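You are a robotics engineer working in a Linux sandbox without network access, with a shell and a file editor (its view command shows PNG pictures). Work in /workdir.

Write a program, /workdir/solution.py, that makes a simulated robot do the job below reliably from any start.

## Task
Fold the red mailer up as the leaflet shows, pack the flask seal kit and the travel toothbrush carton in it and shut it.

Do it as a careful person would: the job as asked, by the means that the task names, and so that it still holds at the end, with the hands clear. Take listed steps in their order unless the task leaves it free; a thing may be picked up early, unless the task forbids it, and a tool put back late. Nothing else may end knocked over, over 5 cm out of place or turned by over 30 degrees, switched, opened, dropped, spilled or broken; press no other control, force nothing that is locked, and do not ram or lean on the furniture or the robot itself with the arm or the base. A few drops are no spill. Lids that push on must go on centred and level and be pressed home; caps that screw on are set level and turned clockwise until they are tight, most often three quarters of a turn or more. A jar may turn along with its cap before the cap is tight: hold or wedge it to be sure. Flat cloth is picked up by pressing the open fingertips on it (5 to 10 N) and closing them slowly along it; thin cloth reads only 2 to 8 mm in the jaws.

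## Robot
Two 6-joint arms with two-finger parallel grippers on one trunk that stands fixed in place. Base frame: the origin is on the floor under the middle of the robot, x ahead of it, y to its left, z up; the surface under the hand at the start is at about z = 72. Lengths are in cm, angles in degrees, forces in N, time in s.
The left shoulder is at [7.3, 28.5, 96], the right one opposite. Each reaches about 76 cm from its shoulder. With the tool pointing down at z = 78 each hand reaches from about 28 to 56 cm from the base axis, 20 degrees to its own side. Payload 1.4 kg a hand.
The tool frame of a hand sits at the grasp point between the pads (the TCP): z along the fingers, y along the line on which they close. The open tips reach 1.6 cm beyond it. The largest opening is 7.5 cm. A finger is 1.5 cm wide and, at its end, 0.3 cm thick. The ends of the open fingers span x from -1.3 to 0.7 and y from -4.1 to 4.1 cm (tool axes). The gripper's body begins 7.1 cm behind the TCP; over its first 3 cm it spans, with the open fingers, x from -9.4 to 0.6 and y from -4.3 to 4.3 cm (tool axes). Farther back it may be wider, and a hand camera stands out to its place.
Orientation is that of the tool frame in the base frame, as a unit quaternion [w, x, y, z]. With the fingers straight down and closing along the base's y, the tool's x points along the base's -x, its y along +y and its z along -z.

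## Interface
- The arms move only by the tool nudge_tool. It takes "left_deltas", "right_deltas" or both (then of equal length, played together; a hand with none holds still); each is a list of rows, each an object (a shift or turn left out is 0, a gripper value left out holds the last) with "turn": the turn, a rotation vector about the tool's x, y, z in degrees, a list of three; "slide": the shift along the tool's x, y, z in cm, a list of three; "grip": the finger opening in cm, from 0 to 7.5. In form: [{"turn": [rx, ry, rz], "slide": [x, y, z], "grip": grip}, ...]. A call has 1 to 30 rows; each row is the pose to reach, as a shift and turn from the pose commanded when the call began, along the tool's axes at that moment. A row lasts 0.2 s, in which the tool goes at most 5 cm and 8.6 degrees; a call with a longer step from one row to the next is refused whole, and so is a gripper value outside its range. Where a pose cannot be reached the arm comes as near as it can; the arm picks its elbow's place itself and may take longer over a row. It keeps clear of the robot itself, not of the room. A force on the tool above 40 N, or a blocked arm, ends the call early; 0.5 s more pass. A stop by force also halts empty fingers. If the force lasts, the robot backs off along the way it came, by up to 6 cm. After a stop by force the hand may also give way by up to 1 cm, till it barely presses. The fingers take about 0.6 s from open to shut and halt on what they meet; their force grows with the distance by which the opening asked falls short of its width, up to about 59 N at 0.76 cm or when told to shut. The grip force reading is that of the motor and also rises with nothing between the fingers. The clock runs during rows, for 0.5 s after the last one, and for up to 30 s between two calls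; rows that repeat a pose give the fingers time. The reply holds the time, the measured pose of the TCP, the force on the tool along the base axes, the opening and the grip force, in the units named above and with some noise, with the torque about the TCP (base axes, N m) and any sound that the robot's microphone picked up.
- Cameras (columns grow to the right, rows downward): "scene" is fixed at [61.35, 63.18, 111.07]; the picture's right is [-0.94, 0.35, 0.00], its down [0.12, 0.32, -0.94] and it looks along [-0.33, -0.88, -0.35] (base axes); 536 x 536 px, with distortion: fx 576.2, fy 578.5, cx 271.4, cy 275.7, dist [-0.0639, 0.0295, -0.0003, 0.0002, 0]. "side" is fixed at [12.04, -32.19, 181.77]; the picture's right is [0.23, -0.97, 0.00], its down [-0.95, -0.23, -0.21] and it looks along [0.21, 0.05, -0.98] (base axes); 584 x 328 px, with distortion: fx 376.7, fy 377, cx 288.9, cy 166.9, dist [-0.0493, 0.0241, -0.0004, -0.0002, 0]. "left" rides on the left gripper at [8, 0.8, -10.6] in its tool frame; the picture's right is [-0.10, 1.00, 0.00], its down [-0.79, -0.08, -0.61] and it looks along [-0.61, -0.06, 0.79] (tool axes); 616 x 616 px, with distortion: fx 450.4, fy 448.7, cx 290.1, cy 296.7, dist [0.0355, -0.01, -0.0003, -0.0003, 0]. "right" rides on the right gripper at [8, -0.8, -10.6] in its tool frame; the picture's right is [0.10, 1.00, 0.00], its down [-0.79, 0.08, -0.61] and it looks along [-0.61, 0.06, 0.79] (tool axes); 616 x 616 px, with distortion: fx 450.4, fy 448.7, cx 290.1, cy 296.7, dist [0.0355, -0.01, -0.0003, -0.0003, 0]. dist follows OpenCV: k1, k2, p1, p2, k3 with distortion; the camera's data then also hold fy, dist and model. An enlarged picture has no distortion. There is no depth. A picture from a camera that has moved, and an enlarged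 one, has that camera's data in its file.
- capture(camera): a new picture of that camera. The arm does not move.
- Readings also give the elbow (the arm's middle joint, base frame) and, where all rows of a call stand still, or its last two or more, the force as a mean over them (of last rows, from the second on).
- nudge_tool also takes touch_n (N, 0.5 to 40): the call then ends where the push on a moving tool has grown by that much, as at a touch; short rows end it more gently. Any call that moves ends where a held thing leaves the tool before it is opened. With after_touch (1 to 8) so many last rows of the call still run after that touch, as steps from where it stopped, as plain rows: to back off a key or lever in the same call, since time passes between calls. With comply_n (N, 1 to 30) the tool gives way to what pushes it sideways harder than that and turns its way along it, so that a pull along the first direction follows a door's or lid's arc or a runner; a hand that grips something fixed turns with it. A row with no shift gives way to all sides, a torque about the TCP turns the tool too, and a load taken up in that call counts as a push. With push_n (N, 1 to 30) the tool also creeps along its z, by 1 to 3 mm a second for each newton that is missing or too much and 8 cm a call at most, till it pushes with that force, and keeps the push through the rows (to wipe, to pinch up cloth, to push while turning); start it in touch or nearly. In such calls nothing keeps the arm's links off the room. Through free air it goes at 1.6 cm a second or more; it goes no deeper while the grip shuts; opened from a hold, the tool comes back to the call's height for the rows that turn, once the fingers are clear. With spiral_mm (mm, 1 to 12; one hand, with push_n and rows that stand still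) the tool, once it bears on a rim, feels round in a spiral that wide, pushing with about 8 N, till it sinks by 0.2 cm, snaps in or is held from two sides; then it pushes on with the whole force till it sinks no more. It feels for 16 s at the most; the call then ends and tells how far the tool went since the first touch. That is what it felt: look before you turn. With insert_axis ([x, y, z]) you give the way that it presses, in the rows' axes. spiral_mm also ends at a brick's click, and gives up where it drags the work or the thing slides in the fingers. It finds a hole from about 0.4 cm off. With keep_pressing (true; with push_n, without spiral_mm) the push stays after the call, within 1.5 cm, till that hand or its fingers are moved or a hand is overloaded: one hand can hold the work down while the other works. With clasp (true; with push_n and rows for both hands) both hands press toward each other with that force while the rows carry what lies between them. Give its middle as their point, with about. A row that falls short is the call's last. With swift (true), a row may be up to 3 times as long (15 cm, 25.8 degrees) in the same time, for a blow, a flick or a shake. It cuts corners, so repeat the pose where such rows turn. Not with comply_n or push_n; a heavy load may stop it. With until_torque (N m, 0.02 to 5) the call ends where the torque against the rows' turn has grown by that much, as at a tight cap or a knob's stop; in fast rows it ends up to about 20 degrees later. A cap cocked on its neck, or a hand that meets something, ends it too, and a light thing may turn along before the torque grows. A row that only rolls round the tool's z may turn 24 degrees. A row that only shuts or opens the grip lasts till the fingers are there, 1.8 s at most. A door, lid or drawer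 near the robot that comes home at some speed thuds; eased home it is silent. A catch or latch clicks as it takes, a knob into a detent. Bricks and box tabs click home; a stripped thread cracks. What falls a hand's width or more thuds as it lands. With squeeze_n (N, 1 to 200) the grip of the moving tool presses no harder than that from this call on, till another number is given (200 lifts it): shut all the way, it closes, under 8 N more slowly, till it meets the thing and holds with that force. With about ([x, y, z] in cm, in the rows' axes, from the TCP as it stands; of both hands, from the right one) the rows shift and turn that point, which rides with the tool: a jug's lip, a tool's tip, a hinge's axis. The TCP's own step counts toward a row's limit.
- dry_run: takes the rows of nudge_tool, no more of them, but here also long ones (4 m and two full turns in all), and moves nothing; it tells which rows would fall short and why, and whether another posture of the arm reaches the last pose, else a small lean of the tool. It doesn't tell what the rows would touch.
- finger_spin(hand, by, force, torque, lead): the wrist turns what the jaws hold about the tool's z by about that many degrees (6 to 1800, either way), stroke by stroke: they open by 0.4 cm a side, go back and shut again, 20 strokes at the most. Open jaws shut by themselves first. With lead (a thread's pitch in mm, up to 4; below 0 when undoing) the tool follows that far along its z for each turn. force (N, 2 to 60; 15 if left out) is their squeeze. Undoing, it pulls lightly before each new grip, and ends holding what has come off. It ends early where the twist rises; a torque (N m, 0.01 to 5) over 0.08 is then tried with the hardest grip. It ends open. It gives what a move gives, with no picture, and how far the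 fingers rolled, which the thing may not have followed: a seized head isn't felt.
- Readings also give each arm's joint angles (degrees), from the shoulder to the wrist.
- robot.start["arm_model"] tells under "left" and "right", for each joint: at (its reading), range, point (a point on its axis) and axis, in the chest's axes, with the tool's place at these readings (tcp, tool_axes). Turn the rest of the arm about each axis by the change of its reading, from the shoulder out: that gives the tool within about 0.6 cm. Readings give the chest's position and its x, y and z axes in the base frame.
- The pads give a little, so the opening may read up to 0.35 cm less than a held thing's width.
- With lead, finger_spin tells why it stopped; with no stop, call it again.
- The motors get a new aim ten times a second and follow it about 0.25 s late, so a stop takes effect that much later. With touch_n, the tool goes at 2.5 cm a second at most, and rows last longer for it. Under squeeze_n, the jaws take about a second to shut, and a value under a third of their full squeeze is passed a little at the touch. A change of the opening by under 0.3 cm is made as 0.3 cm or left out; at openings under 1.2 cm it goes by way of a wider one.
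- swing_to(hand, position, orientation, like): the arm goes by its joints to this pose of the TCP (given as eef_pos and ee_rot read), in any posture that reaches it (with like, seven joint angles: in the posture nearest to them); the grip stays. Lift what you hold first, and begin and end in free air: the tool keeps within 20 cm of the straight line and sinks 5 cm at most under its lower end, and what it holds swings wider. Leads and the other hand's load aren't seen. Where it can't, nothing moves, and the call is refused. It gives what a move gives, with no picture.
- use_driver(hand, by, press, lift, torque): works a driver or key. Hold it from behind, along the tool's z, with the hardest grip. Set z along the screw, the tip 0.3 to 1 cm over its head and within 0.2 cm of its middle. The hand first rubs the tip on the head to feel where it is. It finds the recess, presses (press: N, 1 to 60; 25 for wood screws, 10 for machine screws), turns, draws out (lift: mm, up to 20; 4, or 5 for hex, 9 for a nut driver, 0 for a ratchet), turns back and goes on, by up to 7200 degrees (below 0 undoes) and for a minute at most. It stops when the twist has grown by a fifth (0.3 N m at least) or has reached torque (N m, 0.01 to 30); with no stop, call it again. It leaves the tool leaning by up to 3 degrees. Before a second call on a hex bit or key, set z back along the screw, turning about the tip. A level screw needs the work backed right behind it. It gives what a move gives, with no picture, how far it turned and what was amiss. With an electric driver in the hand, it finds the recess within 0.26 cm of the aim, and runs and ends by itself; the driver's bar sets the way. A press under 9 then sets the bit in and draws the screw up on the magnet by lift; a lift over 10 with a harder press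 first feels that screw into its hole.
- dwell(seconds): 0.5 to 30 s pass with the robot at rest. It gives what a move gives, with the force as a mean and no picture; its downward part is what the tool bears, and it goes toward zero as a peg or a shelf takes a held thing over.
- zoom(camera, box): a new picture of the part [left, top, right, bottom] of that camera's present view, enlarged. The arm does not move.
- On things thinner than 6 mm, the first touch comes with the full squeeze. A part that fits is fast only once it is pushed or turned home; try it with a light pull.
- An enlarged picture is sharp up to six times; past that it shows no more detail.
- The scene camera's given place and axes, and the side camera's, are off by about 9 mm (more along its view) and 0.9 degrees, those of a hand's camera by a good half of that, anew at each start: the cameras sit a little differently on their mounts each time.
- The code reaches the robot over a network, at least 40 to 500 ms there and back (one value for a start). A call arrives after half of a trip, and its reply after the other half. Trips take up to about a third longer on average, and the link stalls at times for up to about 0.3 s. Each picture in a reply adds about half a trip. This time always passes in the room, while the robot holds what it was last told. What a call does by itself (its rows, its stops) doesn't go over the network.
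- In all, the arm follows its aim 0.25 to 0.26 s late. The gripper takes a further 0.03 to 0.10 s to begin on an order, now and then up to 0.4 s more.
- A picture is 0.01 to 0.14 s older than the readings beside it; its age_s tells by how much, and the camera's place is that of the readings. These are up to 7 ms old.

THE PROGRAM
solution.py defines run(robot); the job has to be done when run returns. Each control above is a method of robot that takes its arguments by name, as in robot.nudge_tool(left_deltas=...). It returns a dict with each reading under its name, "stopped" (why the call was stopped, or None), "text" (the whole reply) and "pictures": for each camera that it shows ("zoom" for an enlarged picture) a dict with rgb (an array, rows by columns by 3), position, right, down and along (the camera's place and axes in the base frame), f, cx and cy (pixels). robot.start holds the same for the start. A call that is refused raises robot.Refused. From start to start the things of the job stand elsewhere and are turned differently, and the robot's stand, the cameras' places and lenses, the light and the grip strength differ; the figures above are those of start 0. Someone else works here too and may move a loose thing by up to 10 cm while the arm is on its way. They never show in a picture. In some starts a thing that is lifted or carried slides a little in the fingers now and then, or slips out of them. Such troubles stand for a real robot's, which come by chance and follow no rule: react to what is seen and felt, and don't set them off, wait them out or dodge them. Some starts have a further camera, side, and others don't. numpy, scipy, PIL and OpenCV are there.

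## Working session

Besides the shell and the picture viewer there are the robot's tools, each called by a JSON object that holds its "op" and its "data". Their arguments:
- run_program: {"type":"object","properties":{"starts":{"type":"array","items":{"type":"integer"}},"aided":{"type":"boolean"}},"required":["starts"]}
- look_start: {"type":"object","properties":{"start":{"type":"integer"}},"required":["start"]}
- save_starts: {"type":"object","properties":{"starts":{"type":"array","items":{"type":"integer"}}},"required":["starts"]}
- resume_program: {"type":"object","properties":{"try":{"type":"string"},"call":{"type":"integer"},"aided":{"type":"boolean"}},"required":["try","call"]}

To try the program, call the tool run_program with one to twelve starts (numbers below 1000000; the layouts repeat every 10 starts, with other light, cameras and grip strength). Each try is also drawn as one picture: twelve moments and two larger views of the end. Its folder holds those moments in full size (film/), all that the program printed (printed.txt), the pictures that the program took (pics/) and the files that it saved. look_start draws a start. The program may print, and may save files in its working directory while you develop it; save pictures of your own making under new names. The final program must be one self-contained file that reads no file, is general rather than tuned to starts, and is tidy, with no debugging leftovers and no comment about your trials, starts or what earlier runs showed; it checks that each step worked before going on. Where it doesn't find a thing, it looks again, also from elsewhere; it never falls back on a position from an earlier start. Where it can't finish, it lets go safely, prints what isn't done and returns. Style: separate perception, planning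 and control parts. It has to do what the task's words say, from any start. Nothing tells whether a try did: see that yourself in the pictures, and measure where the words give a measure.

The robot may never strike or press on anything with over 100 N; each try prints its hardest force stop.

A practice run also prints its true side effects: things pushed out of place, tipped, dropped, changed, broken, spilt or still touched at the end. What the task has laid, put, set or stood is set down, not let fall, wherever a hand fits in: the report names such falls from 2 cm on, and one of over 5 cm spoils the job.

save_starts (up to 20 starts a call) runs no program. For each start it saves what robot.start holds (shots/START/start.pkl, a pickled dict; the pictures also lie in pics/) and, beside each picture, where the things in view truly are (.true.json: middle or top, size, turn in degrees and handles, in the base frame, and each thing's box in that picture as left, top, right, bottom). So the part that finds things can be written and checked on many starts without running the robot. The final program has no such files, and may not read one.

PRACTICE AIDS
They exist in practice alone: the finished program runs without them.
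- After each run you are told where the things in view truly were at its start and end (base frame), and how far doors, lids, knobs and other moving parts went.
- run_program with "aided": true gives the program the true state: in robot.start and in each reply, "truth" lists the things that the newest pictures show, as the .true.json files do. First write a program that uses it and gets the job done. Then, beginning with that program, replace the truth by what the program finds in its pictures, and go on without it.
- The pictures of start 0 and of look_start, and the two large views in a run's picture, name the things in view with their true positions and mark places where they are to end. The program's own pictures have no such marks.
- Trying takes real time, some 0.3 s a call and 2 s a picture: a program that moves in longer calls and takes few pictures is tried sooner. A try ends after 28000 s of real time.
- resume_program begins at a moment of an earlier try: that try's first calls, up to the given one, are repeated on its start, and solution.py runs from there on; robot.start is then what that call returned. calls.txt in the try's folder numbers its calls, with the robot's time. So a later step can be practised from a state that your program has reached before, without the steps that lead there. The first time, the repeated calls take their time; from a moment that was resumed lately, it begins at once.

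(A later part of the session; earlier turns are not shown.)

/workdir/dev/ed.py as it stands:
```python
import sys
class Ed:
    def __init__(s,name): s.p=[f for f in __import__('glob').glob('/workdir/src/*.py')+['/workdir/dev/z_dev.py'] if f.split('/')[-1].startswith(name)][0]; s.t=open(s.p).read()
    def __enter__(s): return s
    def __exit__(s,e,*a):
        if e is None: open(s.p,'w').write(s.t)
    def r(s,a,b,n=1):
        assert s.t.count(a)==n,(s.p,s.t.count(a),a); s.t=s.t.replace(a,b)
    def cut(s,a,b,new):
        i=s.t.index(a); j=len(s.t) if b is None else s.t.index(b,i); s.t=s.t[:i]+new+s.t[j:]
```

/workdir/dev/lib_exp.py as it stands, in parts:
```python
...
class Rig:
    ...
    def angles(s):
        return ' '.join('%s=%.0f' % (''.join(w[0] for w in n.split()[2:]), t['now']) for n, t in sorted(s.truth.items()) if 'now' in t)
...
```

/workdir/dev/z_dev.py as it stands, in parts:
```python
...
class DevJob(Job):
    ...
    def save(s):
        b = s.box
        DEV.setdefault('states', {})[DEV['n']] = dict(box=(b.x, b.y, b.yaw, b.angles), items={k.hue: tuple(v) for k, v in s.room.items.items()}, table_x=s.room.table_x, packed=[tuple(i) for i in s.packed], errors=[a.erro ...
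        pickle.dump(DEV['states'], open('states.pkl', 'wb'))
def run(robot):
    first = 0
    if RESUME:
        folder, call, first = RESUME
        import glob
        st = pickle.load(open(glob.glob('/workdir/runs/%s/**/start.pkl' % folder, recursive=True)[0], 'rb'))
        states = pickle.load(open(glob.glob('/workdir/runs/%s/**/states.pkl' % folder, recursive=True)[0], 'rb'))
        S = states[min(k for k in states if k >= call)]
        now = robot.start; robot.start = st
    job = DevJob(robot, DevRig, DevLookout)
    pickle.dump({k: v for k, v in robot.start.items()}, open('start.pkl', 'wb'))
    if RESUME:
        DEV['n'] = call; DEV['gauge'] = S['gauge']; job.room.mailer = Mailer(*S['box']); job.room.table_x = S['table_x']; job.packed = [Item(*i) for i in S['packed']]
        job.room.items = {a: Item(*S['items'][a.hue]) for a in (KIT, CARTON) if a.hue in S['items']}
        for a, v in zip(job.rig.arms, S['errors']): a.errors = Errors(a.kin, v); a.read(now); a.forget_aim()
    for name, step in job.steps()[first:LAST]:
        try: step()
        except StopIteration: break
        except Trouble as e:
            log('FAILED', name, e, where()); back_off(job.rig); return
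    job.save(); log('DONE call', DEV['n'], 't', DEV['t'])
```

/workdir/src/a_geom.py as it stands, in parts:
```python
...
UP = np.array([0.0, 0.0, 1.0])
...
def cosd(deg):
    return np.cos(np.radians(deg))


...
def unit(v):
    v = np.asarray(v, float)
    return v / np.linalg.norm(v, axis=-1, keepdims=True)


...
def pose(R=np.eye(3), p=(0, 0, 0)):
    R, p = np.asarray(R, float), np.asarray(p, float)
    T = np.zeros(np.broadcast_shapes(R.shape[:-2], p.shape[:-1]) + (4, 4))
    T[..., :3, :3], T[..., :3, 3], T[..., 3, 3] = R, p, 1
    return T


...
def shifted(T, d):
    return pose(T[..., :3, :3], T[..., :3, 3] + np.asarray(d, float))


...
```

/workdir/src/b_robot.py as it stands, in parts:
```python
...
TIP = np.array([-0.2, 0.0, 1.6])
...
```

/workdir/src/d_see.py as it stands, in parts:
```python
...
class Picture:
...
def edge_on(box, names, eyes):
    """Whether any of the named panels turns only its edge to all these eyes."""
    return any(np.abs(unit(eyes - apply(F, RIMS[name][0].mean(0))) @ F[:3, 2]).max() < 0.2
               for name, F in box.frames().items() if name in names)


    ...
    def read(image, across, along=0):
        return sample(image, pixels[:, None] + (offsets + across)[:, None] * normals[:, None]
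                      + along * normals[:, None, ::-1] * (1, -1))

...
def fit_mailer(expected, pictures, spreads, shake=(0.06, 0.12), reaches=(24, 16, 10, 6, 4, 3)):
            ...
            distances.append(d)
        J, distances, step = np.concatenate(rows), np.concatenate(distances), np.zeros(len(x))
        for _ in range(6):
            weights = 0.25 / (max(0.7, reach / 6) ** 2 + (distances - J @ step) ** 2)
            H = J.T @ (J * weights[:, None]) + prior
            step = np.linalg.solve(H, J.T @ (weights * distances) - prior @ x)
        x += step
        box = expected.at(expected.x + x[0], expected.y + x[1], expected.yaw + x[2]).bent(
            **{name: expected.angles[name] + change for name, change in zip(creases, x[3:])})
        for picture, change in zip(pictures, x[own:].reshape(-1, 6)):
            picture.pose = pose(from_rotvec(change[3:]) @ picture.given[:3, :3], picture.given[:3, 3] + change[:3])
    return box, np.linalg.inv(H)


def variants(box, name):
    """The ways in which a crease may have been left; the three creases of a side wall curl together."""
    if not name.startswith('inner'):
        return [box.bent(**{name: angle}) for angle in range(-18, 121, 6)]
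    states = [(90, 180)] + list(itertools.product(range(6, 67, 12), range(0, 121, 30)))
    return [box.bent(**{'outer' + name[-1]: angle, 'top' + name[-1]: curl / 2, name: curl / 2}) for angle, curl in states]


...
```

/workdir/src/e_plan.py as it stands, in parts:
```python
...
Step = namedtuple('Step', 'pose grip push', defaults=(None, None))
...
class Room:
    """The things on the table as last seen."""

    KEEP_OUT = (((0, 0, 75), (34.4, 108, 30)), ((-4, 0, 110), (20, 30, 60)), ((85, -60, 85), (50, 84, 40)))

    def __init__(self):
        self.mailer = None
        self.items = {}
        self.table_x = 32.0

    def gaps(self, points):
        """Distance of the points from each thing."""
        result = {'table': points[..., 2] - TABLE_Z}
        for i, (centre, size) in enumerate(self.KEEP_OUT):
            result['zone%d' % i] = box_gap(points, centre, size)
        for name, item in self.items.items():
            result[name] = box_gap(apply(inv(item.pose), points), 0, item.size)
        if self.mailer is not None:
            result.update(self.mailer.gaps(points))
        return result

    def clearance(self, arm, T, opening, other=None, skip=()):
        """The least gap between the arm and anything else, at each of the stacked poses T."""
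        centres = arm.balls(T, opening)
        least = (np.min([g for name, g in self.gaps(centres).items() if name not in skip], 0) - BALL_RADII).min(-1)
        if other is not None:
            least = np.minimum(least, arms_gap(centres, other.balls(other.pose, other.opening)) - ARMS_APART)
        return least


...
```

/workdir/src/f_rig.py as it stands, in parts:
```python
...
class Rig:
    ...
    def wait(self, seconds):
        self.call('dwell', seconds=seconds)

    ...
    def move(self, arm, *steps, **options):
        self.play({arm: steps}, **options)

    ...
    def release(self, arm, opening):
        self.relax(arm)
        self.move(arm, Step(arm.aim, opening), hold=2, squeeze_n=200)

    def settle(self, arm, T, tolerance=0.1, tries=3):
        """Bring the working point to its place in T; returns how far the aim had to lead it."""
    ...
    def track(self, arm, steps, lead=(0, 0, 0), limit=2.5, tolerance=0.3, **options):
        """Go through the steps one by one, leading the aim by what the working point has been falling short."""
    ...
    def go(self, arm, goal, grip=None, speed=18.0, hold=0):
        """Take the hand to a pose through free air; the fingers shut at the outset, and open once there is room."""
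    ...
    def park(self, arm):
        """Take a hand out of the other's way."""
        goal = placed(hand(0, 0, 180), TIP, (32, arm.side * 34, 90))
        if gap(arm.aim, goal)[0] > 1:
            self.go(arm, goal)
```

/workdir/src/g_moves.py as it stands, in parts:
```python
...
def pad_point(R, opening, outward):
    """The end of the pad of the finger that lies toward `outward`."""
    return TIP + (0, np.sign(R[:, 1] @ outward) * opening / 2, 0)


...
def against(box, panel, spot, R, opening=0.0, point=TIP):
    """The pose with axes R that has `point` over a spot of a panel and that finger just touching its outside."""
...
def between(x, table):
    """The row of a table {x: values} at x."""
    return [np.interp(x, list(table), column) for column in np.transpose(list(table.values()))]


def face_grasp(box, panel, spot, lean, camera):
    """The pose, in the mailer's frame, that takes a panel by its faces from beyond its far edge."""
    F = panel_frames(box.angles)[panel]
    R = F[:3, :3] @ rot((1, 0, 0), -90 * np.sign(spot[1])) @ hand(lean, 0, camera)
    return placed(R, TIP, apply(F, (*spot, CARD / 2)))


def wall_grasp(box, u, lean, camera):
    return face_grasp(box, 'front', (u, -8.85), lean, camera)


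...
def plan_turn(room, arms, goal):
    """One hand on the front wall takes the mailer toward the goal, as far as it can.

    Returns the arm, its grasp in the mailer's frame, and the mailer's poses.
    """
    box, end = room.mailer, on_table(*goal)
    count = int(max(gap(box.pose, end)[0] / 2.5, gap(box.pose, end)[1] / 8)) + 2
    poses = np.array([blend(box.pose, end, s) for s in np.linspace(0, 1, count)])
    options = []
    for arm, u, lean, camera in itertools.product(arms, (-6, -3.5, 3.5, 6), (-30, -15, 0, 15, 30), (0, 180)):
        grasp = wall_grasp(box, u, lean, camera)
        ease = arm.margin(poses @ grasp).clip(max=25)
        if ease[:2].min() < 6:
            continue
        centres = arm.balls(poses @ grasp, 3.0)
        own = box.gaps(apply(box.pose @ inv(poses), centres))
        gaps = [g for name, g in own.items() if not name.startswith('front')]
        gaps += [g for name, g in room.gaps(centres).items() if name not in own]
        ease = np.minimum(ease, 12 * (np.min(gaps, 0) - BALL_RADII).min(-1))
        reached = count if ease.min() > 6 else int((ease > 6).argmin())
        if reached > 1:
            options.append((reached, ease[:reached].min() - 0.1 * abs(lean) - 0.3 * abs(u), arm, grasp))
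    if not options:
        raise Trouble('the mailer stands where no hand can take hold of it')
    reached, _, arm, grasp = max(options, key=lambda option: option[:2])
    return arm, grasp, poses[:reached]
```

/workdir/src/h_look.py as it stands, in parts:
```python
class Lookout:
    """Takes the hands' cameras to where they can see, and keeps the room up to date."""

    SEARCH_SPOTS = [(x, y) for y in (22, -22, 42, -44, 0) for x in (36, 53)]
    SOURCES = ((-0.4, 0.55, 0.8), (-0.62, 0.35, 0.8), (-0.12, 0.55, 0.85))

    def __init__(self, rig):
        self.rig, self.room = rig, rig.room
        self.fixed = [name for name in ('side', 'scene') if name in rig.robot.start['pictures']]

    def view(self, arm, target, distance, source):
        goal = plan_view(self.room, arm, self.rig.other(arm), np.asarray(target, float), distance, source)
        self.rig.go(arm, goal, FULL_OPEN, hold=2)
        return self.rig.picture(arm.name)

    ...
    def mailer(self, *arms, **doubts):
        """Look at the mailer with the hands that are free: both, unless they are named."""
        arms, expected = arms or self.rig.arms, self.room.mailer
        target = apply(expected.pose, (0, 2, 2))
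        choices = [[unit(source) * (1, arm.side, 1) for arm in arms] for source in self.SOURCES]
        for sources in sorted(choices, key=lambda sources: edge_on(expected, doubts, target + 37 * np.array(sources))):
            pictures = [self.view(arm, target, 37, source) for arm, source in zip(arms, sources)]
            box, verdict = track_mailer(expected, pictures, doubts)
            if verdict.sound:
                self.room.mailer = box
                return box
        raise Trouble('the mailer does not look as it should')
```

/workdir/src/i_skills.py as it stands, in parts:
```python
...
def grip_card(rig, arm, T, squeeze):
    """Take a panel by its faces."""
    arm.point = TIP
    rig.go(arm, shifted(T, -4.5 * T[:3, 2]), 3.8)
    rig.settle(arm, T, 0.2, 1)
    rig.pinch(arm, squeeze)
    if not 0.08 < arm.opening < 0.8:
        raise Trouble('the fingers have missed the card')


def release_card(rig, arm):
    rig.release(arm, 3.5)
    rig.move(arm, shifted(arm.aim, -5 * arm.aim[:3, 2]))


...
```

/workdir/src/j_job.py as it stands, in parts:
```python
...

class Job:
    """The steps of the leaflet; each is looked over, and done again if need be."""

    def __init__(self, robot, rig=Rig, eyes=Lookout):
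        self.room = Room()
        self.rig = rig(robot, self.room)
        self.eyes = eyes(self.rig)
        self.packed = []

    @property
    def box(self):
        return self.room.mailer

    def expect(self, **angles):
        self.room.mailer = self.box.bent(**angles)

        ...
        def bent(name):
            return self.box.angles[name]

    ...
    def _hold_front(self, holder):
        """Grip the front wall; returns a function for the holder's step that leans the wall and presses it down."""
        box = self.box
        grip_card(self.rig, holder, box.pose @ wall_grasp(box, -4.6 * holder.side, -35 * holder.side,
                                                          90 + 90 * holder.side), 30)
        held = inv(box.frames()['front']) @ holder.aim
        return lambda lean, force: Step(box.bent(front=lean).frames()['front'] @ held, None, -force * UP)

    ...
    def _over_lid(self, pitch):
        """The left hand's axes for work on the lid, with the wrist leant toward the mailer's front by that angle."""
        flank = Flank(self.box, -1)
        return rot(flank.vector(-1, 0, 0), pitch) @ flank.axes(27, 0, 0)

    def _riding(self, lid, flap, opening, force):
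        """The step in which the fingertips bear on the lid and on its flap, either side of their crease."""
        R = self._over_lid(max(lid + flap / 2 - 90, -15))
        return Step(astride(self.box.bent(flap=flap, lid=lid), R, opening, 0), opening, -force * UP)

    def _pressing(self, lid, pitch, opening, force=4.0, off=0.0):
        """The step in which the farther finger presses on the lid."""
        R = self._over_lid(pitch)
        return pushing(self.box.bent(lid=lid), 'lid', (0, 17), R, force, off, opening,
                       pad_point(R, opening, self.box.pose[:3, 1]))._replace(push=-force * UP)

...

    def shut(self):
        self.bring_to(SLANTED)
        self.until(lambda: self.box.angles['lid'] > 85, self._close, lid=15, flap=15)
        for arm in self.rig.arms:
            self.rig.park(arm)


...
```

```bash
cd /workdir; cat > /tmp/e1.py <<'E'
exec(open('dev/ed.py').read())
with Ed('g') as e:
    e.r('''def wall_grasp(box, u, lean, camera):
    return face_grasp(box, 'front', (u, -8.85), lean, camera)''','''def wall_grasp(room, u, lean, camera):
    """A grasp of the front wall; the inner finger stays above what is packed."""
    return face_grasp(room.mailer, 'front', (u, -9.7 if room.packed else -8.85), lean, camera)''')
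    e.r("grasp = wall_grasp(box, u, lean, camera)","grasp = wall_grasp(room, u, lean, camera)")
with Ed('e') as e:
    e.r('''    """The things on the table as last seen."""''','''    """The things on the table, and those in the mailer, as last seen."""''')
    e.r("        self.items = {}\n","        self.items = {}\n        self.packed = []\n")
with Ed('i') as e:
    e.r("rig.go(arm, shifted(T, -4.5 * T[:3, 2]), 3.8)","rig.go(arm, shifted(T, -4.5 * T[:3, 2]), 3.2 if rig.room.packed else 3.8)")
    e.r("rig.release(arm, 3.5)","rig.release(arm, 2.6 if rig.room.packed else 3.5)")
with Ed('d') as e:
    e.r('''    """The ways in which a crease may have been left; the three creases of a side wall curl together."""
''','''    """The ways in which a crease may have been left: a side wall's three curl together, a low lid has its flap in."""
    if name == 'lid':
        return [box.bent(lid=angle, flap=177 - angle if angle > 56 else flap)
                for angle in range(-17, 92, 6) for flap in {box.angles['flap'], 68}]
''')
    e.r("""            **{name: expected.angles[name] + change for name, change in zip(creases, x[3:])})""","""            **{name: min(expected.angles[name] + change, 92 if name == 'lid' else 150)
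               for name, change in zip(creases, x[3:])})""")
with Ed('h') as e:
    e.r("""(-0.12, 0.55, 0.85))
""","""(-0.12, 0.55, 0.85))
    LOW_SOURCES = ((0, 0.9, 0.42), (-0.3, 0.8, 0.55))
""")
    e.r("""        choices = [[unit(source) * (1, arm.side, 1) for arm in arms] for source in self.SOURCES]
""","""        choices = [[unit(source) * (1, arm.side, 1) for arm in arms]
                   for source in (self.LOW_SOURCES if expected.angles['lid'] > 30 else self.SOURCES)]
""")
    e.r("""        for sources in sorted(choices, key=lambda sources: edge_on(expected, doubts, target + 37 * np.array(sources))):
""","""        for sources in sorted(choices, key=lambda choice: edge_on(expected, doubts, target + 37 * np.array(choice))):
""")
with Ed('j') as e:
    e.r("""        self.packed = []
""","")
    e.r("""        grip_card(self.rig, holder, box.pose @ wall_grasp(box, -4.6 * holder.side, -35 * holder.side,
                                                          90 + 90 * holder.side), 30)""","""        grasp = wall_grasp(self.room, -4.6 * holder.side, -35 * holder.side, 90 + 90 * holder.side)
        grip_card(self.rig, holder, box.pose @ grasp, 30)""")
    e.cut("    def _pressing(self","    def shut(self)",'''    def _pressing(self, lid, pitch=3, opening=6.8, force=4.0, off=0.0):
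        """The step in which the farther finger presses on the lid."""
        R = self._over_lid(pitch)
        T = against(self.box.bent(lid=lid), 'lid', (0, 17), R, opening, pad_point(R, opening, self.box.pose[:3, 1]))
        return Step(shifted(T, off * UP), opening, -force * UP)

    def _tuck_in(self, worker):
        """Lean the lid forward, pinch the flap against it, and lower the two until the flap's edge is inside."""
        rig, lid, flap = self.rig, self.box.angles['lid'], self.box.angles['flap']
        first = self._riding(lid, flap, between(lid, RIDE)[1], 0)
        rig.go(worker, shifted(first.pose, 3 * UP), first.grip)
        rig.settle(worker, shifted(first.pose, 0.6 * UP), 0.15, 1)
        way = [(angle, flap + give, opening, 3) for angle, (give, opening) in RIDE.items() if angle > lid + 5]
        way += [(47, flap - 4, 5.2, 3), (47, flap - 3, min(7.4, 8.7 * cosd(flap / 2)), 3.5)]
        way += [(a, b, 8.7 * cosd(b / 2), 3.5) for a, b in ((47, 88), (47, 104), (47, 119), (57, 118), (67, 114))]
        lead = rig.track(worker, [self._riding(*point) for point in way], limit=1.2, speed=5)
        self.expect(lid=70, flap=107)
        rig.track(worker, [self._pressing(69, 22, 5.0), self._pressing(72, 12, 5.6)], 0.7 * lead, 1.2, speed=4)

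    def _close(self, attempt):
        rig, worker = self.rig, self.rig.left
        rig.park(rig.right)
        worker.point = TIP
        if self.box.angles['lid'] < 56:
            self._tuck_in(worker)
        else:
            rig.go(worker, self._pressing(self.box.angles['lid'], off=2).pose, 6.8)
        rig.move(worker, self._pressing(max(78, self.box.angles['lid'])), self._pressing(90, force=6),
                 self._pressing(90, force=12 + 4 * attempt), speed=4, hold=2)
        rig.wait(5)
        rig.move(worker, self._pressing(90, force=0), self._pressing(90, force=0, off=6))
        self.expect(lid=91, flap=88, wingL=89, wingR=89)

''')
    e.r("self._close, lid=15, flap=15)","self._close, 4, lid=15, flap=6)")
    e.r("""

class Job:""","""
# By the lid's angle as it is leant forward: how far the flap gives under the nearer finger, and the jaws' opening.
RIDE = {-12: (0, 1.9), 0: (9, 2.0), 12: (15, 2.2), 24: (16, 2.6), 36: (12, 3.0), 47: (5, 3.0)}


class Job:""")
s=open('src/j_job.py').read().replace('self.packed','self.room.packed'); open('src/j_job.py','w').write(s)
s=open('dev/z_dev.py').read().replace('s.packed','s.room.packed').replace('job.packed','job.room.packed'); open('dev/z_dev.py','w').write(s)
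E
python3 /tmp/e1.py; grep -n "packed" src/*.py dev/z_dev.py | cut -c1-170; dev/mk "LAST=9"
```

```text
src/e_plan.py:23:        self.packed = []
src/g_moves.py:245:    """A grasp of the front wall; the inner finger stays above what is packed."""
src/g_moves.py:246:    return face_grasp(room.mailer, 'front', (u, -9.7 if room.packed else -8.85), lean, camera)
src/i_skills.py:24:    rig.go(arm, shifted(T, -4.5 * T[:3, 2]), 3.2 if rig.room.packed else 3.8)
src/i_skills.py:32:    rig.release(arm, 2.6 if rig.room.packed else 3.5)
src/j_job.py:382:        floor = CARD + sum(item.size[2] for item in self.room.packed)
src/j_job.py:390:            self.room.packed.append(item)
src/j_job.py:395:            self.until(lambda: len(self.room.packed) > count, partial(self._put_in, article, yaws), 5)
src/j_job.py:504:    print('The mailer is folded, packed and shut.')
dev/z_dev.py:90:        DEV.setdefault('states', {})[DEV['n']] = dict(box=(b.x, b.y, b.yaw, b.angles), items={k.hue: tuple(v) for k, v in s.room.items.items()}, table_x=s
dev/z_dev.py:104:        DEV['n'] = call; DEV['gauge'] = S['gauge']; job.room.mailer = Mailer(*S['box']); job.room.table_x = S['table_x']; job.room.packed = [Item(*i) for
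```

{"op": "run_program", "data": {"starts": [0,1,3,8,9], "aided": true}}

```text
start 0: the program ran to its end; ended at 563 s after 232 calls; force stops 0; side effects: none; picture: runs/079_start0/film.png
truly, at the start (base frame, cm): red mailer middle [34.9, -13.3, 72.1], turned -64.0 degrees; flask seal kit middle [46.3, 14.6, 72.9], turned 47.0 degrees; red mailer inside top [35.3, -13.2, 72.3], turned -64.0 degrees; travel toothbrush carton middle [29.6, -39.0, 72.9], turned 44.0 degrees; red mailer left wall top middle [27.6, 1.4, 72.1], turned to -0.0 degrees (shut 90.0, open 0.0); red mailer left inner wall middle [26.1, 4.5, 72.1], turned to -0.0 degrees (shut 90.0, open 0.0); red mailer left outer wall middle [29.2, -1.7, 72.1], turned to -0.0 degrees (shut 90.0, open 0.0); red mailer right front ear middle [32.8, -27.5, 72.1], turned to -0.0 degrees (shut 90.0, open 0.0); red mailer left back ear middle [37.0, 0.8, 72.1], turned to 0.0 degrees (shut 90.0, open 0.0); red mailer left front ear middle [22.4, -6.4, 72.1], turned to -0.0 degrees (shut 90.0, open 0.0); red mailer right outer wall middle [40.7, -25.0, 72.1], turned to -0.0 degrees (shut 90.0, open 0.0); red mailer right wall top middle [42.2, -28.1, 72.1], turned to -0.0 degrees (shut 90.0, open 0.0); red mailer right inner wall middle [43.7, -31.2, 72.1], turned to -0.0 degrees (shut 90.0, open 0.0); red mailer front wall middle [27.5, -17.0, 72.1], turned to 0.0 degrees (shut 90.0, open 0.0); red mailer left lid wing middle [44.8, 3.8, 72.1], turned to 0.0 degrees (shut 90.0, open 0.0); red mailer right back ear middle [47.4, -20.3, 72.1], turned to 0.0 degrees (shut 90.0, open 0.0)
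truly, at the end (base frame, cm): red mailer middle [43.6, 8.0, 74.1], turned -178.0 degrees; flask seal kit middle [42.7, 41.3, 72.9], turned 0.0 degrees; red mailer inside top [43.7, 7.6, 74.1], turned -178.0 degrees; travel toothbrush carton middle [36.4, -45.4, 72.9], turned 0.0 degrees; red mailer right front ear middle [31.7, 15.2, 77.2], turned to 0.0 degrees (shut 90.0, open 0.0); red mailer front wall middle [43.4, 15.6, 77.3], turned to 1.1 degrees (shut 90.0, open 0.0); red mailer right outer wall middle [30.6, 7.6, 74.1], turned to 0.5 degrees (shut 90.0, open 0.0); red mailer right wall top middle [27.2, 7.5, 74.2], turned to 0.0 degrees (shut 90.0, open 0.0); red mailer right lid wing middle [33.1, -8.4, 72.2], turned to 0.2 degrees (shut 90.0, open 0.0); red mailer lid middle [44.1, -8.1, 72.2], turned to 0.2 degrees (shut 90.0, open 0.0); red mailer back wall middle [43.9, 0.0, 72.2], turned to 21.8 degrees (shut 90.0, open 0.0); red mailer right back ear middle [32.1, -0.1, 72.2], turned to 0.2 degrees (shut 90.0, open 0.0); red mailer right inner wall middle [23.8, 7.4, 74.2], turned to -0.0 degrees (shut 90.0, open 0.0); red mailer tuck flap middle [44.4, -15.9, 72.2], turned to 0.1 degrees (shut 90.0, open 0.0); red mailer left front ear middle [55.2, 15.9, 77.2], turned to 0.0 degrees (shut 90.0, open 0.0); red mailer left lid wing middle [55.1, -7.7, 72.2], turned to 0.1 degrees (shut 90.0, open 0.0)
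truly, parts that move: red mailer left wall top turns from 90 (shut) to 0 (open) degrees: -0 at the start, -0 to -0 on the way, 0 at the end; red mailer left inner wall turns from 90 (shut) to 0 (open) degrees: -0 at the start, -0 to -0 on the way, 0 at the end; red mailer left outer wall turns from 90 (shut) to 0 (open) degrees: -0 at the start, -0 to 3 on the way, 0.5 at the end; red mailer right front ear turns from 90 (shut) to 0 (open) degrees: -0 at the start, -0 to -0 on the way, 0 at the end; red mailer left back ear turns from 90 (shut) to 0 (open) degrees: 0 at the start, -0.9 to 0.4 on the way, 0.1 at the end; red mailer left front ear turns from 90 (shut) to 0 (open) degrees: -0 at the start, -0 to -0 on the way, 0 at the end; red mailer right outer wall turns from 90 (shut) to 0 (open) degrees: -0 at the start, -0 to 2.6 on the way, 0.5 at the end; red mailer right wall top turns from 90 (shut) to 0 (open) degrees: -0 at the start, -0 to 0.1 on the way, 0 at the end

start 1: the program ran to its end; ended at 459 s after 182 calls; force stops 0; side effects: none; picture: runs/079_start1/film.png
truly, at the start (base frame, cm): red mailer middle [44.7, -8.7, 72.1], turned -168.0 degrees; flask seal kit middle [47.6, 17.2, 72.9], turned -114.0 degrees; red mailer inside top [44.8, -9.1, 72.3], turned -168.0 degrees; travel toothbrush carton middle [41.7, -53.1, 72.9], turned -21.0 degrees; red mailer right back ear middle [34.9, -19.2, 72.1], turned to 0.0 degrees (shut 90.0, open 0.0); red mailer right lid wing middle [37.4, -27.1, 72.1], turned to 0.0 degrees (shut 90.0, open 0.0); red mailer right front ear middle [31.5, -3.3, 72.1], turned to -0.0 degrees (shut 90.0, open 0.0); red mailer right wall top middle [28.6, -12.2, 72.1], turned to -0.0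 degrees (shut 90.0, open 0.0); red mailer right inner wall middle [25.3, -12.9, 72.1], turned to -0.0 degrees (shut 90.0, open 0.0); red mailer right outer wall middle [32.0, -11.5, 72.1], turned to -0.0 degrees (shut 90.0, open 0.0); red mailer front wall middle [42.9, -0.7, 72.1], turned to 0.0 degrees (shut 90.0, open 0.0); red mailer lid middle [48.2, -24.8, 72.1], turned to -0.0 degrees (shut 90.0, open 0.0); red mailer back wall middle [46.4, -16.9, 72.1], turned to -0.0 degrees (shut 90.0, open 0.0); red mailer tuck flap middle [49.8, -32.4, 72.1], turned to -0.0 degrees (shut 90.0, open 0.0); red mailer left front ear middle [54.4, 1.7, 72.1], turned to -0.0 degrees (shut 90.0, open 0.0); red mailer left lid wing middle [58.9, -22.5, 72.1], turned to 0.0 degrees (shut 90.0, open 0.0)
truly, at the end (base frame, cm): red mailer middle [44.1, 8.8, 72.2], turned 178.0 degrees; flask seal kit middle [43.0, 41.9, 72.9], turned 180.0 degrees; red mailer inside top [44.1, 8.4, 72.3], turned 178.0 degrees; travel toothbrush carton middle [41.7, -53.1, 72.9], turned -21.0 degrees; red mailer right lid wing middle [32.7, -5.9, 77.5], turned to 0.1 degrees (shut 90.0, open 0.0); red mailer tuck flap middle [43.6, -13.1, 81.3], turned to 0.0 degrees (shut 90.0, open 0.0); red mailer lid middle [43.7, -6.3, 77.5], turned to 0.1 degrees (shut 90.0, open 0.0); red mailer right back ear middle [32.2, 1.3, 73.6], turned to 0.0 degrees (shut 90.0, open 0.0); red mailer front wall middle [44.4, 17.1, 72.2], turned to 1.0 degrees (shut 90.0, open 0.0); red mailer right front ear middle [32.6, 17.3, 72.2], turned to -0.0 degrees (shut 90.0, open 0.0); red mailer back wall middle [43.9, 0.9, 73.7], turned to 28.4 degrees (shut 90.0, open 0.0); red mailer right outer wall middle [31.1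, 9.2, 72.2], turned to 0.3 degrees (shut 90.0, open 0.0); red mailer right wall top middle [27.7, 9.3, 72.2], turned to -0.0 degrees (shut 90.0, open 0.0); red mailer left lid wing middle [54.7, -6.5, 77.5], turned to 0.1 degrees (shut 90.0, open 0.0); red mailer right inner wall middle [24.3, 9.4, 72.2], turned to -0.0 degrees (shut 90.0, open 0.0); red mailer left front ear middle [56.1, 16.7, 72.2], turned to 0.0 degrees (shut 90.0, open 0.0)
truly, parts that move: red mailer right back ear turns from 90 (shut) to 0 (open) degrees: 0 at the start, 0 to 0.1 on the way, 0 at the end; red mailer right lid wing turns from 90 (shut) to 0 (open) degrees: 0 at the start, 0 to 0.1 on the way, 0.1 at the end; red mailer right front ear turns from 90 (shut) to 0 (open) degrees: -0 at the start, -0 to -0 on the way, -0 at the end; red mailer right wall top turns from 90 (shut) to 0 (open) degrees: -0 at the start, -0 to -0 on the way, -0 at the end; red mailer right inner wall turns from 90 (shut) to 0 (open) degrees: -0 at the start, -0 to -0 on the way, -0 at the end; red mailer right outer wall turns from 90 (shut) to 0 (open) degrees: -0 at the start, -0 to 2.5 on the way, 0.3 at the end; red mailer front wall turns from 90 (shut) to 0 (open) degrees: 0 at the start, -7.5 to 6.3 on the way, 1 at the end; red mailer lid turns from 90 (shut) to 0 (open) degrees: -0 at the start, -0.2 to 0.6 on the way, 0.1 at the end

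start 3: the program ran to its end; ended at 607 s after 242 calls; force stops 0; side effects: none; picture: runs/079_start3/film.png
truly, at the start (base frame, cm): red mailer middle [45.6, -2.0, 72.1], turned -33.0 degrees; flask seal kit middle [36.4, 27.3, 72.9], turned 81.0 degrees; red mailer inside top [45.8, -1.6, 72.3], turned -33.0 degrees; travel toothbrush carton middle [45.0, -31.4, 72.9], turned 48.0 degrees; red mailer front wall middle [41.1, -8.9, 72.1], turned to 0.0 degrees (shut 90.0, open 0.0); red mailer left front ear middle [31.3, -2.4, 72.1], turned to -0.0 degrees (shut 90.0, open 0.0); red mailer right front ear middle [51.1, -15.2, 72.1], turned to -0.0 degrees (shut 90.0, open 0.0); red mailer left outer wall middle [34.7, 5.1, 72.1], turned to -0.0 degrees (shut 90.0, open 0.0); red mailer right outer wall middle [56.6, -9.0, 72.1], turned to -0.0 degrees (shut 90.0, open 0.0); red mailer left wall top middle [31.8, 7.0, 72.1], turned to -0.0 degrees (shut 90.0, open 0.0); red mailer right wall top middle [59.5, -10.9, 72.1], turned to -0.0 degrees (shut 90.0, open 0.0); red mailer back wall middle [50.1, 5.0, 72.1], turned to -0.0 degrees (shut 90.0, open 0.0); red mailer left inner wall middle [28.9, 8.8, 72.1], turned to -0.0 degrees (shut 90.0, open 0.0); red mailer right inner wall middle [62.3, -12.7, 72.1], turned to -0.0 degrees (shut 90.0, open 0.0); red mailer left back ear middle [40.2, 11.3, 72.1], turned to 0.0 degrees (shut 90.0, open 0.0); red mailer right back ear middle [59.9, -1.5, 72.1], turned to 0.0 degrees (shut 90.0, open 0.0)
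truly, at the end (base frame, cm): red mailer middle [44.5, 8.3, 72.2], turned 180.0 degrees; flask seal kit middle [43.1, 41.2, 72.9], turned 180.0 degrees; red mailer inside top [44.5, 7.9, 72.3], turned 180.0 degrees; travel toothbrush carton middle [42.7, -42.4, 72.9], turned 0.0 degrees; red mailer right lid wing middle [33.3, -6.7, 77.5], turned to 0.1 degrees (shut 90.0, open 0.0); red mailer tuck flap middle [44.3, -13.6, 81.2], turned to 0.0 degrees (shut 90.0, open 0.0); red mailer lid middle [44.4, -6.8, 77.5], turned to 0.2 degrees (shut 90.0, open 0.0); red mailer right back ear middle [32.7, 0.6, 73.6], turned to 0.0 degrees (shut 90.0, open 0.0); red mailer front wall middle [44.5, 16.6, 72.2], turned to 1.0 degrees (shut 90.0, open 0.0); red mailer right front ear middle [32.8, 16.5, 72.2], turned to -0.0 degrees (shut 90.0, open 0.0); red mailer back wall middle [44.4, 0.4, 73.6], turned to 28.1 degrees (shut 90.0, open 0.0); red mailer right outer wall middle [31.5, 8.4, 72.2], turned to 0.4 degrees (shut 90.0, open 0.0); red mailer right wall top middle [28.0, 8.4, 72.2], turned to 0.0 degrees (shut 90.0, open 0.0); red mailer left lid wing middle [55.4, -6.9, 77.5], turned to 0.1 degrees (shut 90.0, open 0.0); red mailer left front ear middle [56.3, 16.4, 72.2], turned to 0.0 degrees (shut 90.0, open 0.0); red mailer right inner wall middle [24.6, 8.4, 72.2], turned to -0.0 degrees (shut 90.0, open 0.0)
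truly, parts that move: red mailer front wall turns from 90 (shut) to 0 (open) degrees: 0 at the start, -8.3 to 6.5 on the way, 1 at the end; red mailer left front ear turns from 90 (shut) to 0 (open) degrees: -0 at the start, -0 to -0 on the way, 0 at the end; red mailer right front ear turns from 90 (shut) to 0 (open) degrees: -0 at the start, -0.3 to 0.4 on the way, -0 at the end; red mailer left outer wall turns from 90 (shut) to 0 (open) degrees: -0 at the start, -0 to 2.6 on the way, 0.4 at the end; red mailer right outer wall turns from 90 (shut) to 0 (open) degrees: -0 at the start, -0 to 2.6 on the way, 0.4 at the end; red mailer left wall top turns from 90 (shut) to 0 (open) degrees: -0 at the start, -0 to -0 on the way, 0 at the end; red mailer right wall top turns from 90 (shut) to 0 (open) degrees: -0 at the start, -0 to -0 on the way, 0 at the end; red mailer back wall turns from 90 (shut) to 0 (open) degrees: -0 at the start, -0 to 69.6 on the way, 28.1 at the end

start 8: the program ran to its end; ended at 526 s after 198 calls; force stops 0; side effects: none; picture: runs/079_start8/film.png
truly, at the start (base frame, cm): red mailer middle [35.9, 4.6, 72.1], turned -110.0 degrees; flask seal kit middle [39.0, 37.0, 72.9], turned 34.0 degrees; red mailer inside top [36.3, 4.4, 72.3], turned -110.0 degrees; travel toothbrush carton middle [41.1, -35.6, 72.9], turned 34.0 degrees; red mailer right front ear middle [24.2, -3.7, 72.1], turned to -0.0 degrees (shut 90.0, open 0.0); red mailer right outer wall middle [31.5, -7.7, 72.1], turned to -0.0 degrees (shut 90.0, open 0.0); red mailer right wall top middle [30.3, -10.9, 72.1], turned to -0.0 degrees (shut 90.0, open 0.0); red mailer right inner wall middle [29.1, -14.1, 72.1], turned to -0.0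 degrees (shut 90.0, open 0.0); red mailer left front ear middle [32.3, 18.4, 72.1], turned to -0.0 degrees (shut 90.0, open 0.0); red mailer front wall middle [28.1, 7.4, 72.1], turned to 0.0 degrees (shut 90.0, open 0.0); red mailer right back ear middle [39.6, -9.3, 72.1], turned to 0.0 degrees (shut 90.0, open 0.0); red mailer left outer wall middle [40.4, 16.8, 72.1], turned to -0.0 degrees (shut 90.0, open 0.0); red mailer left wall top middle [41.6, 20.0, 72.1], turned to -0.0 degrees (shut 90.0, open 0.0); red mailer left inner wall middle [42.7, 23.2, 72.1], turned to -0.0 degrees (shut 90.0, open 0.0); red mailer back wall middle [43.7, 1.7, 72.1], turned to -0.0 degrees (shut 90.0, open 0.0); red mailer left back ear middle [47.6, 12.8, 72.1], turned to 0.0 degrees (shut 90.0, open 0.0)
truly, at the end (base frame, cm): red mailer middle [43.2, 9.2, 74.2], turned -179.0 degrees; flask seal kit middle [42.4, 42.0, 72.9], turned 0.0 degrees; red mailer inside top [43.2, 8.8, 74.2], turned -179.0 degrees; travel toothbrush carton middle [42.5, -41.9, 72.9], turned 0.0 degrees; red mailer right front ear middle [31.3, 16.5, 77.5], turned to -0.0 degrees (shut 90.0, open 0.0); red mailer front wall middle [43.0, 16.8, 77.5], turned to 1.1 degrees (shut 90.0, open 0.0); red mailer right outer wall middle [30.2, 9.0, 74.2], turned to 0.5 degrees (shut 90.0, open 0.0); red mailer right wall top middle [26.7, 8.9, 74.3], turned to -0.0 degrees (shut 90.0, open 0.0); red mailer right lid wing middle [32.4, -7.0, 72.2], turned to 0.2 degrees (shut 90.0, open 0.0); red mailer lid middle [43.4, -6.8, 72.2], turned to 0.1 degrees (shut 90.0, open 0.0); red mailer back wall middle [43.3, 1.3, 72.2], turned to 23.1 degrees (shut 90.0, open 0.0); red mailer right inner wall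 middle [23.3, 8.9, 74.3], turned to -0.0 degrees (shut 90.0, open 0.0); red mailer right back ear middle [31.5, 1.3, 72.2], turned to 0.2 degrees (shut 90.0, open 0.0); red mailer tuck flap middle [43.5, -14.6, 72.2], turned to 0.0 degrees (shut 90.0, open 0.0); red mailer left front ear middle [54.8, 16.9, 77.5], turned to -0.0 degrees (shut 90.0, open 0.0); red mailer left lid wing middle [54.4, -6.6, 72.2], turned to 0.1 degrees (shut 90.0, open 0.0)
truly, parts that move: red mailer right front ear turns from 90 (shut) to 0 (open) degrees: -0 at the start, -0 to -0 on the way, -0 at the end; red mailer right outer wall turns from 90 (shut) to 0 (open) degrees: -0 at the start, -0 to 2.6 on the way, 0.5 at the end; red mailer right wall top turns from 90 (shut) to 0 (open) degrees: -0 at the start, -0 to -0 on the way, -0 at the end; red mailer right inner wall turns from 90 (shut) to 0 (open) degrees: -0 at the start, -0 to -0 on the way, -0 at the end; red mailer left front ear turns from 90 (shut) to 0 (open) degrees: -0 at the start, -0 to -0 on the way, -0 at the end; red mailer front wall turns from 90 (shut) to 0 (open) degrees: 0 at the start, -11.4 to 6.2 on the way, 1.1 at the end; red mailer right back ear turns from 90 (shut) to 0 (open) degrees: 0 at the start, 0 to 0.2 on the way, 0.2 at the end; red mailer left outer wall turns from 90 (shut) to 0 (open) degrees: -0 at the start, -0 to 2.9 on the way, 0.4 at the end

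start 9: the program ran to its end; ended at 610 s after 219 calls; force stops 0; side effects: none; picture: runs/079_start9/film.png
truly, at the start (base frame, cm): red mailer middle [48.8, 11.6, 72.1], turned -146.0 degrees; flask seal kit middle [43.0, 41.6, 72.9], turned -86.0 degrees; red mailer inside top [49.1, 11.2, 72.3], turned -146.0 degrees; travel toothbrush carton middle [32.1, -31.7, 72.9], turned 136.0 degrees; red mailer front wall middle [44.2, 18.4, 72.1], turned to 0.0 degrees (shut 90.0, open 0.0); red mailer right front ear middle [34.5, 11.6, 72.1], turned to -0.0 degrees (shut 90.0, open 0.0); red mailer left front ear middle [53.9, 24.9, 72.1], turned to -0.0 degrees (shut 90.0, open 0.0); red mailer right outer wall middle [38.1, 4.2, 72.1], turned to -0.0 degrees (shut 90.0, open 0.0); red mailer right wall top middle [35.2, 2.2, 72.1], turned to -0.0 degrees (shut 90.0, open 0.0); red mailer right inner wall middle [32.4, 0.3, 72.1], turned to -0.0 degrees (shut 90.0, open 0.0); red mailer left outer wall middle [59.6, 18.9, 72.1], turned to -0.0 degrees (shut 90.0, open 0.0); red mailer back wall middle [53.5, 4.7, 72.1], turned to -0.0 degrees (shut 90.0, open 0.0); red mailer right back ear middle [43.8, -1.8, 72.1], turned to 0.0 degrees (shut 90.0, open 0.0); red mailer left wall top middle [62.4, 20.9, 72.1], turned to -0.0 degrees (shut 90.0, open 0.0); red mailer right lid wing middle [49.1, -8.2, 72.1], turned to 0.0 degrees (shut 90.0, open 0.0); red mailer left inner wall middle [65.2, 22.8, 72.1], turned to -0.0 degrees (shut 90.0, open 0.0)
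truly, at the end (base frame, cm): red mailer middle [45.0, 8.9, 72.2], turned -179.0 degrees; flask seal kit middle [37.4, 41.7, 72.9], turned -179.0 degrees; red mailer inside top [45.0, 8.5, 72.3], turned -179.0 degrees; travel toothbrush carton middle [43.2, -42.3, 72.9], turned 180.0 degrees; red mailer right lid wing middle [34.3, -6.3, 77.7], turned to 0.1 degrees (shut 90.0, open 0.0); red mailer tuck flap middle [45.5, -12.9, 81.5], turned to 0.1 degrees (shut 90.0, open 0.0); red mailer lid middle [45.3, -6.1, 77.7], turned to 0.2 degrees (shut 90.0, open 0.0); red mailer right back ear middle [33.4, 0.9, 73.6], turned to 0.0 degrees (shut 90.0, open 0.0); red mailer front wall middle [44.8, 17.2, 72.2], turned to 1.0 degrees (shut 90.0, open 0.0); red mailer right front ear middle [33.0, 16.8, 72.2], turned to 0.0 degrees (shut 90.0, open 0.0); red mailer back wall middle [45.1, 1.0, 73.7], turned to 29.1 degrees (shut 90.0, open 0.0); red mailer right outer wall middle [32.0, 8.6, 72.2], turned to 0.4 degrees (shut 90.0, open 0.0); red mailer right wall top middle [28.5, 8.5, 72.2], turned to -0.0 degrees (shut 90.0, open 0.0); red mailer left lid wing middle [56.3, -5.8, 77.7], turned to 0.1 degrees (shut 90.0, open 0.0); red mailer left front ear middle [56.5, 17.3, 72.2], turned to 0.0 degrees (shut 90.0, open 0.0); red mailer right inner wall middle [25.1, 8.4, 72.2], turned to -0.0 degrees (shut 90.0, open 0.0)
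truly, parts that move: red mailer front wall turns from 90 (shut) to 0 (open) degrees: 0 at the start, -7.7 to 6.5 on the way, 1 at the end; red mailer right front ear turns from 90 (shut) to 0 (open) degrees: -0 at the start, -0 to -0 on the way, 0 at the end; red mailer left front ear turns from 90 (shut) to 0 (open) degrees: -0 at the start, -0 to -0 on the way, 0 at the end; red mailer right outer wall turns from 90 (shut) to 0 (open) degrees: -0 at the start, -0 to 2.6 on the way, 0.4 at the end; red mailer right wall top turns from 90 (shut) to 0 (open) degrees: -0 at the start, -0 to -0 on the way, -0 at the end; red mailer right inner wall turns from 90 (shut) to 0 (open) degrees: -0 at the start, -0 to -0 on the way, -0 at the end; red mailer left outer wall turns from 90 (shut) to 0 (open) degrees: -0 at the start, -0 to 2.5 on the way, 0.4 at the end; red mailer back wall turns from 90 (shut) to 0 (open) degrees: -0 at the start, -0 to 70.7 on the way, 29.1 at the end
```

```bash
cd /workdir; dev/lg 79 | grep -v "green\|purple" | cut -c1-150
```

```text
--- 079_start0
blank [(22, 1.7), (22, 1.7), (22, 1.7)] 34.72 -12.87 -63.32 true [34.9, -13.3, 72.1] -64.0
#103  box 34.7 -12.8 -63 err(-0.1 -0.0 0)  
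== _drag [] 0 call 103 t 229.6
#116  box 43.0 9.2 -144 err(-0.0 -0.0 -0)  
== _drag [] 1 call 116 t 268.8
#128  box 44.2 9.0 -176 err(-0.0 -0.0 -0)  
== _drag [] 2 call 128 t 302.2
#140  box 43.5 8.8 -180 err(-0.0 -0.1 -0)  
== _loosen [] 0 call 140 t 331.1
#170  box 43.5 8.9 -180 err(-0.0 -0.2 -0) tilt8  front=1/0 back=8/8
== _loosen [] 1 call 170 t 399.2
#199  box 43.4 9.0 -179 err(-0.0 -0.3 -1) tilt16  front=2/1 back=15/16
== _loosen [] 2 call 199 t 475.4
#230  box 43.2 9.0 -178 err(-0.1 -0.4 -1) tilt22  front=2/1 back=22/22
FAILED raising the front and back walls it would not stay run:2237 raise_walls:1839 until:2216 until:1679
--- 079_start1
blank [(22, 1.2), (22, 1.2), (22, 1.2)] 44.13 -8.4 -167.45 true [44.7, -8.7, 72.1] -168.0
#77  box 44.1 -8.3 -167 err(0.1 -0.1 -0)  
== _drag [] 0 call 77 t 192.9
#89  box 43.5 8.8 179 err(-0.1 -0.0 -1)  
== _loosen [] 0 call 89 t 227.2
#119  box 43.5 8.9 179 err(-0.0 0.0 0) tilt9  front=-0/0 back=9/9
== _loosen [] 1 call 119 t 294.0
#148  box 43.4 9.1 179 err(-0.0 -0.1 -1) tilt16  front=0/1 back=16/16
== _loosen [] 2 call 148 t 370.0
#180  box 43.4 9.1 179 err(-0.1 0.0 0)  front=0/1 back=29/28
FAILED raising the front and back walls it would not stay run:2237 raise_walls:1839 until:2216 until:1679
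--- 079_start3
blank [(20, 1.6), (22, 1.5), (22, 1.5)] 44.82 -1.48 -32.48 true [45.6, -2.0, 72.1] -33.0
#94  box 44.7 -1.5 -33 err(-0.0 -0.1 -0)  
== _drag [] 0 call 94 t 243.0
>> 104 _drag right hand out of reach, approached as far as the arm can: row 3 (row 3: the arm would meet the other arm; short by 1.8 cm and 0.0 degree
>> 104 _drag the left forearm leant on something, up to 7 N
TROUBLE the move ended early: out of reach logged:2213 _drag:1776 play:2159 play:1039
>> 105  the left forearm leant on something, up to 8 N
>> 112  right hand out of reach, approached as far as the arm can: row 3 (row 3: the arm would meet the other arm; short by 0.4 cm and 0.0 degrees)
>> 112  the right forearm leant on something, up to 5 N
#119  box 41.6 10.0 -136 err(0.0 -0.0 -0)  
== _drag [] 1 call 119 t 302.3
#131  box 44.4 8.8 -176 err(0.0 0.2 -1)  
== _drag [] 2 call 131 t 337.8
#143  box 43.6 8.6 180 err(-0.0 0.1 0)  
== _loosen [] 0 call 143 t 367.6
#173  box 43.5 8.8 180 err(0.0 0.1 0) tilt9  front=-0/0 back=10/9
== _loosen [] 1 call 173 t 435.1
stopped stopped in row 4 (left hand): the held thing left the tool; the commanded pose is now the measured one
#208  box 43.4 8.9 -180 err(0.1 -0.1 -0) tilt16  front=-0/0 back=16/16
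== _loosen [] 2 call 208 t 518.3
#240  box 43.5 8.7 -180 err(0.1 0.1 -0)  front=1/1 back=29/28
FAILED raising the front and back walls it would not stay run:2237 raise_walls:1839 until:2216 until:1679
--- 079_start8
blank [(22, 1.6), (22, 1.6), (22, 1.6)] 35.71 4.51 -110.03 true [35.9, 4.6, 72.1] -110.0
#93  box 35.7 4.6 -110 err(-0.0 -0.0 -0)  
== _drag [] 0 call 93 t 235.2
#106  box 43.1 9.2 -180 err(0.0 -0.0 0)  
== _loosen [] 0 call 106 t 278.3
#133  box 43.1 9.4 -180 err(0.0 -0.1 0) tilt10  front=1/0 back=10/11
== _loosen [] 1 call 133 t 347.7
stopped stopped in row 4 (left hand): the held thing left the tool; the commanded pose is now the measured one
#167  box 43.0 9.6 -179 err(0.0 -0.3 -0) tilt16  front=1/0 back=15/16
== _loosen [] 2 call 167 t 435.0
#196  box 42.9 9.6 -179 err(0.1 -0.5 -0) tilt23  front=2/1 back=23/23
FAILED raising the front and back walls it would not stay run:2237 raise_walls:1839 until:2216 until:1679
--- 079_start9
blank [(17, 1.1), (22, 1.6), (22, 1.6)] 47.38 11.82 -145.53 true [48.8, 11.6, 72.1] -146.0
#99  box 47.4 11.8 -146 err(-0.0 0.0 -0)  
== _drag [] 0 call 99 t 281.2
TROUBLE nudge_tool was refused: row 1 steps farther than a row can; nothing moved play:1030 _send:1021 call:2147 call:978
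#106  box 47.5 11.8 -146 err(-0.1 0.0 -0)  
== _drag [] 1 call 106 t 289.1
#118  box 44.8 8.9 -174 err(0.1 0.1 -0)  
== _drag [] 2 call 118 t 327.8
#130  box 43.9 8.9 180 err(0.0 0.0 -1)  
== _loosen [] 0 call 130 t 360.7
#158  box 43.8 9.0 180 err(0.1 -0.1 -1) tilt9  front=0/0 back=9/9
== _loosen [] 1 call 158 t 432.2
#186  box 43.6 9.1 -180 err(0.2 -0.2 -0) tilt16  front=1/0 back=17/16
== _loosen [] 2 call 186 t 513.1
#217  box 43.4 9.0 -179 err(0.2 0.1 -0)  front=1/1 back=30/29
FAILED raising the front and back walls it would not stay run:2237 raise_walls:1839 until:2216 until:1679
```

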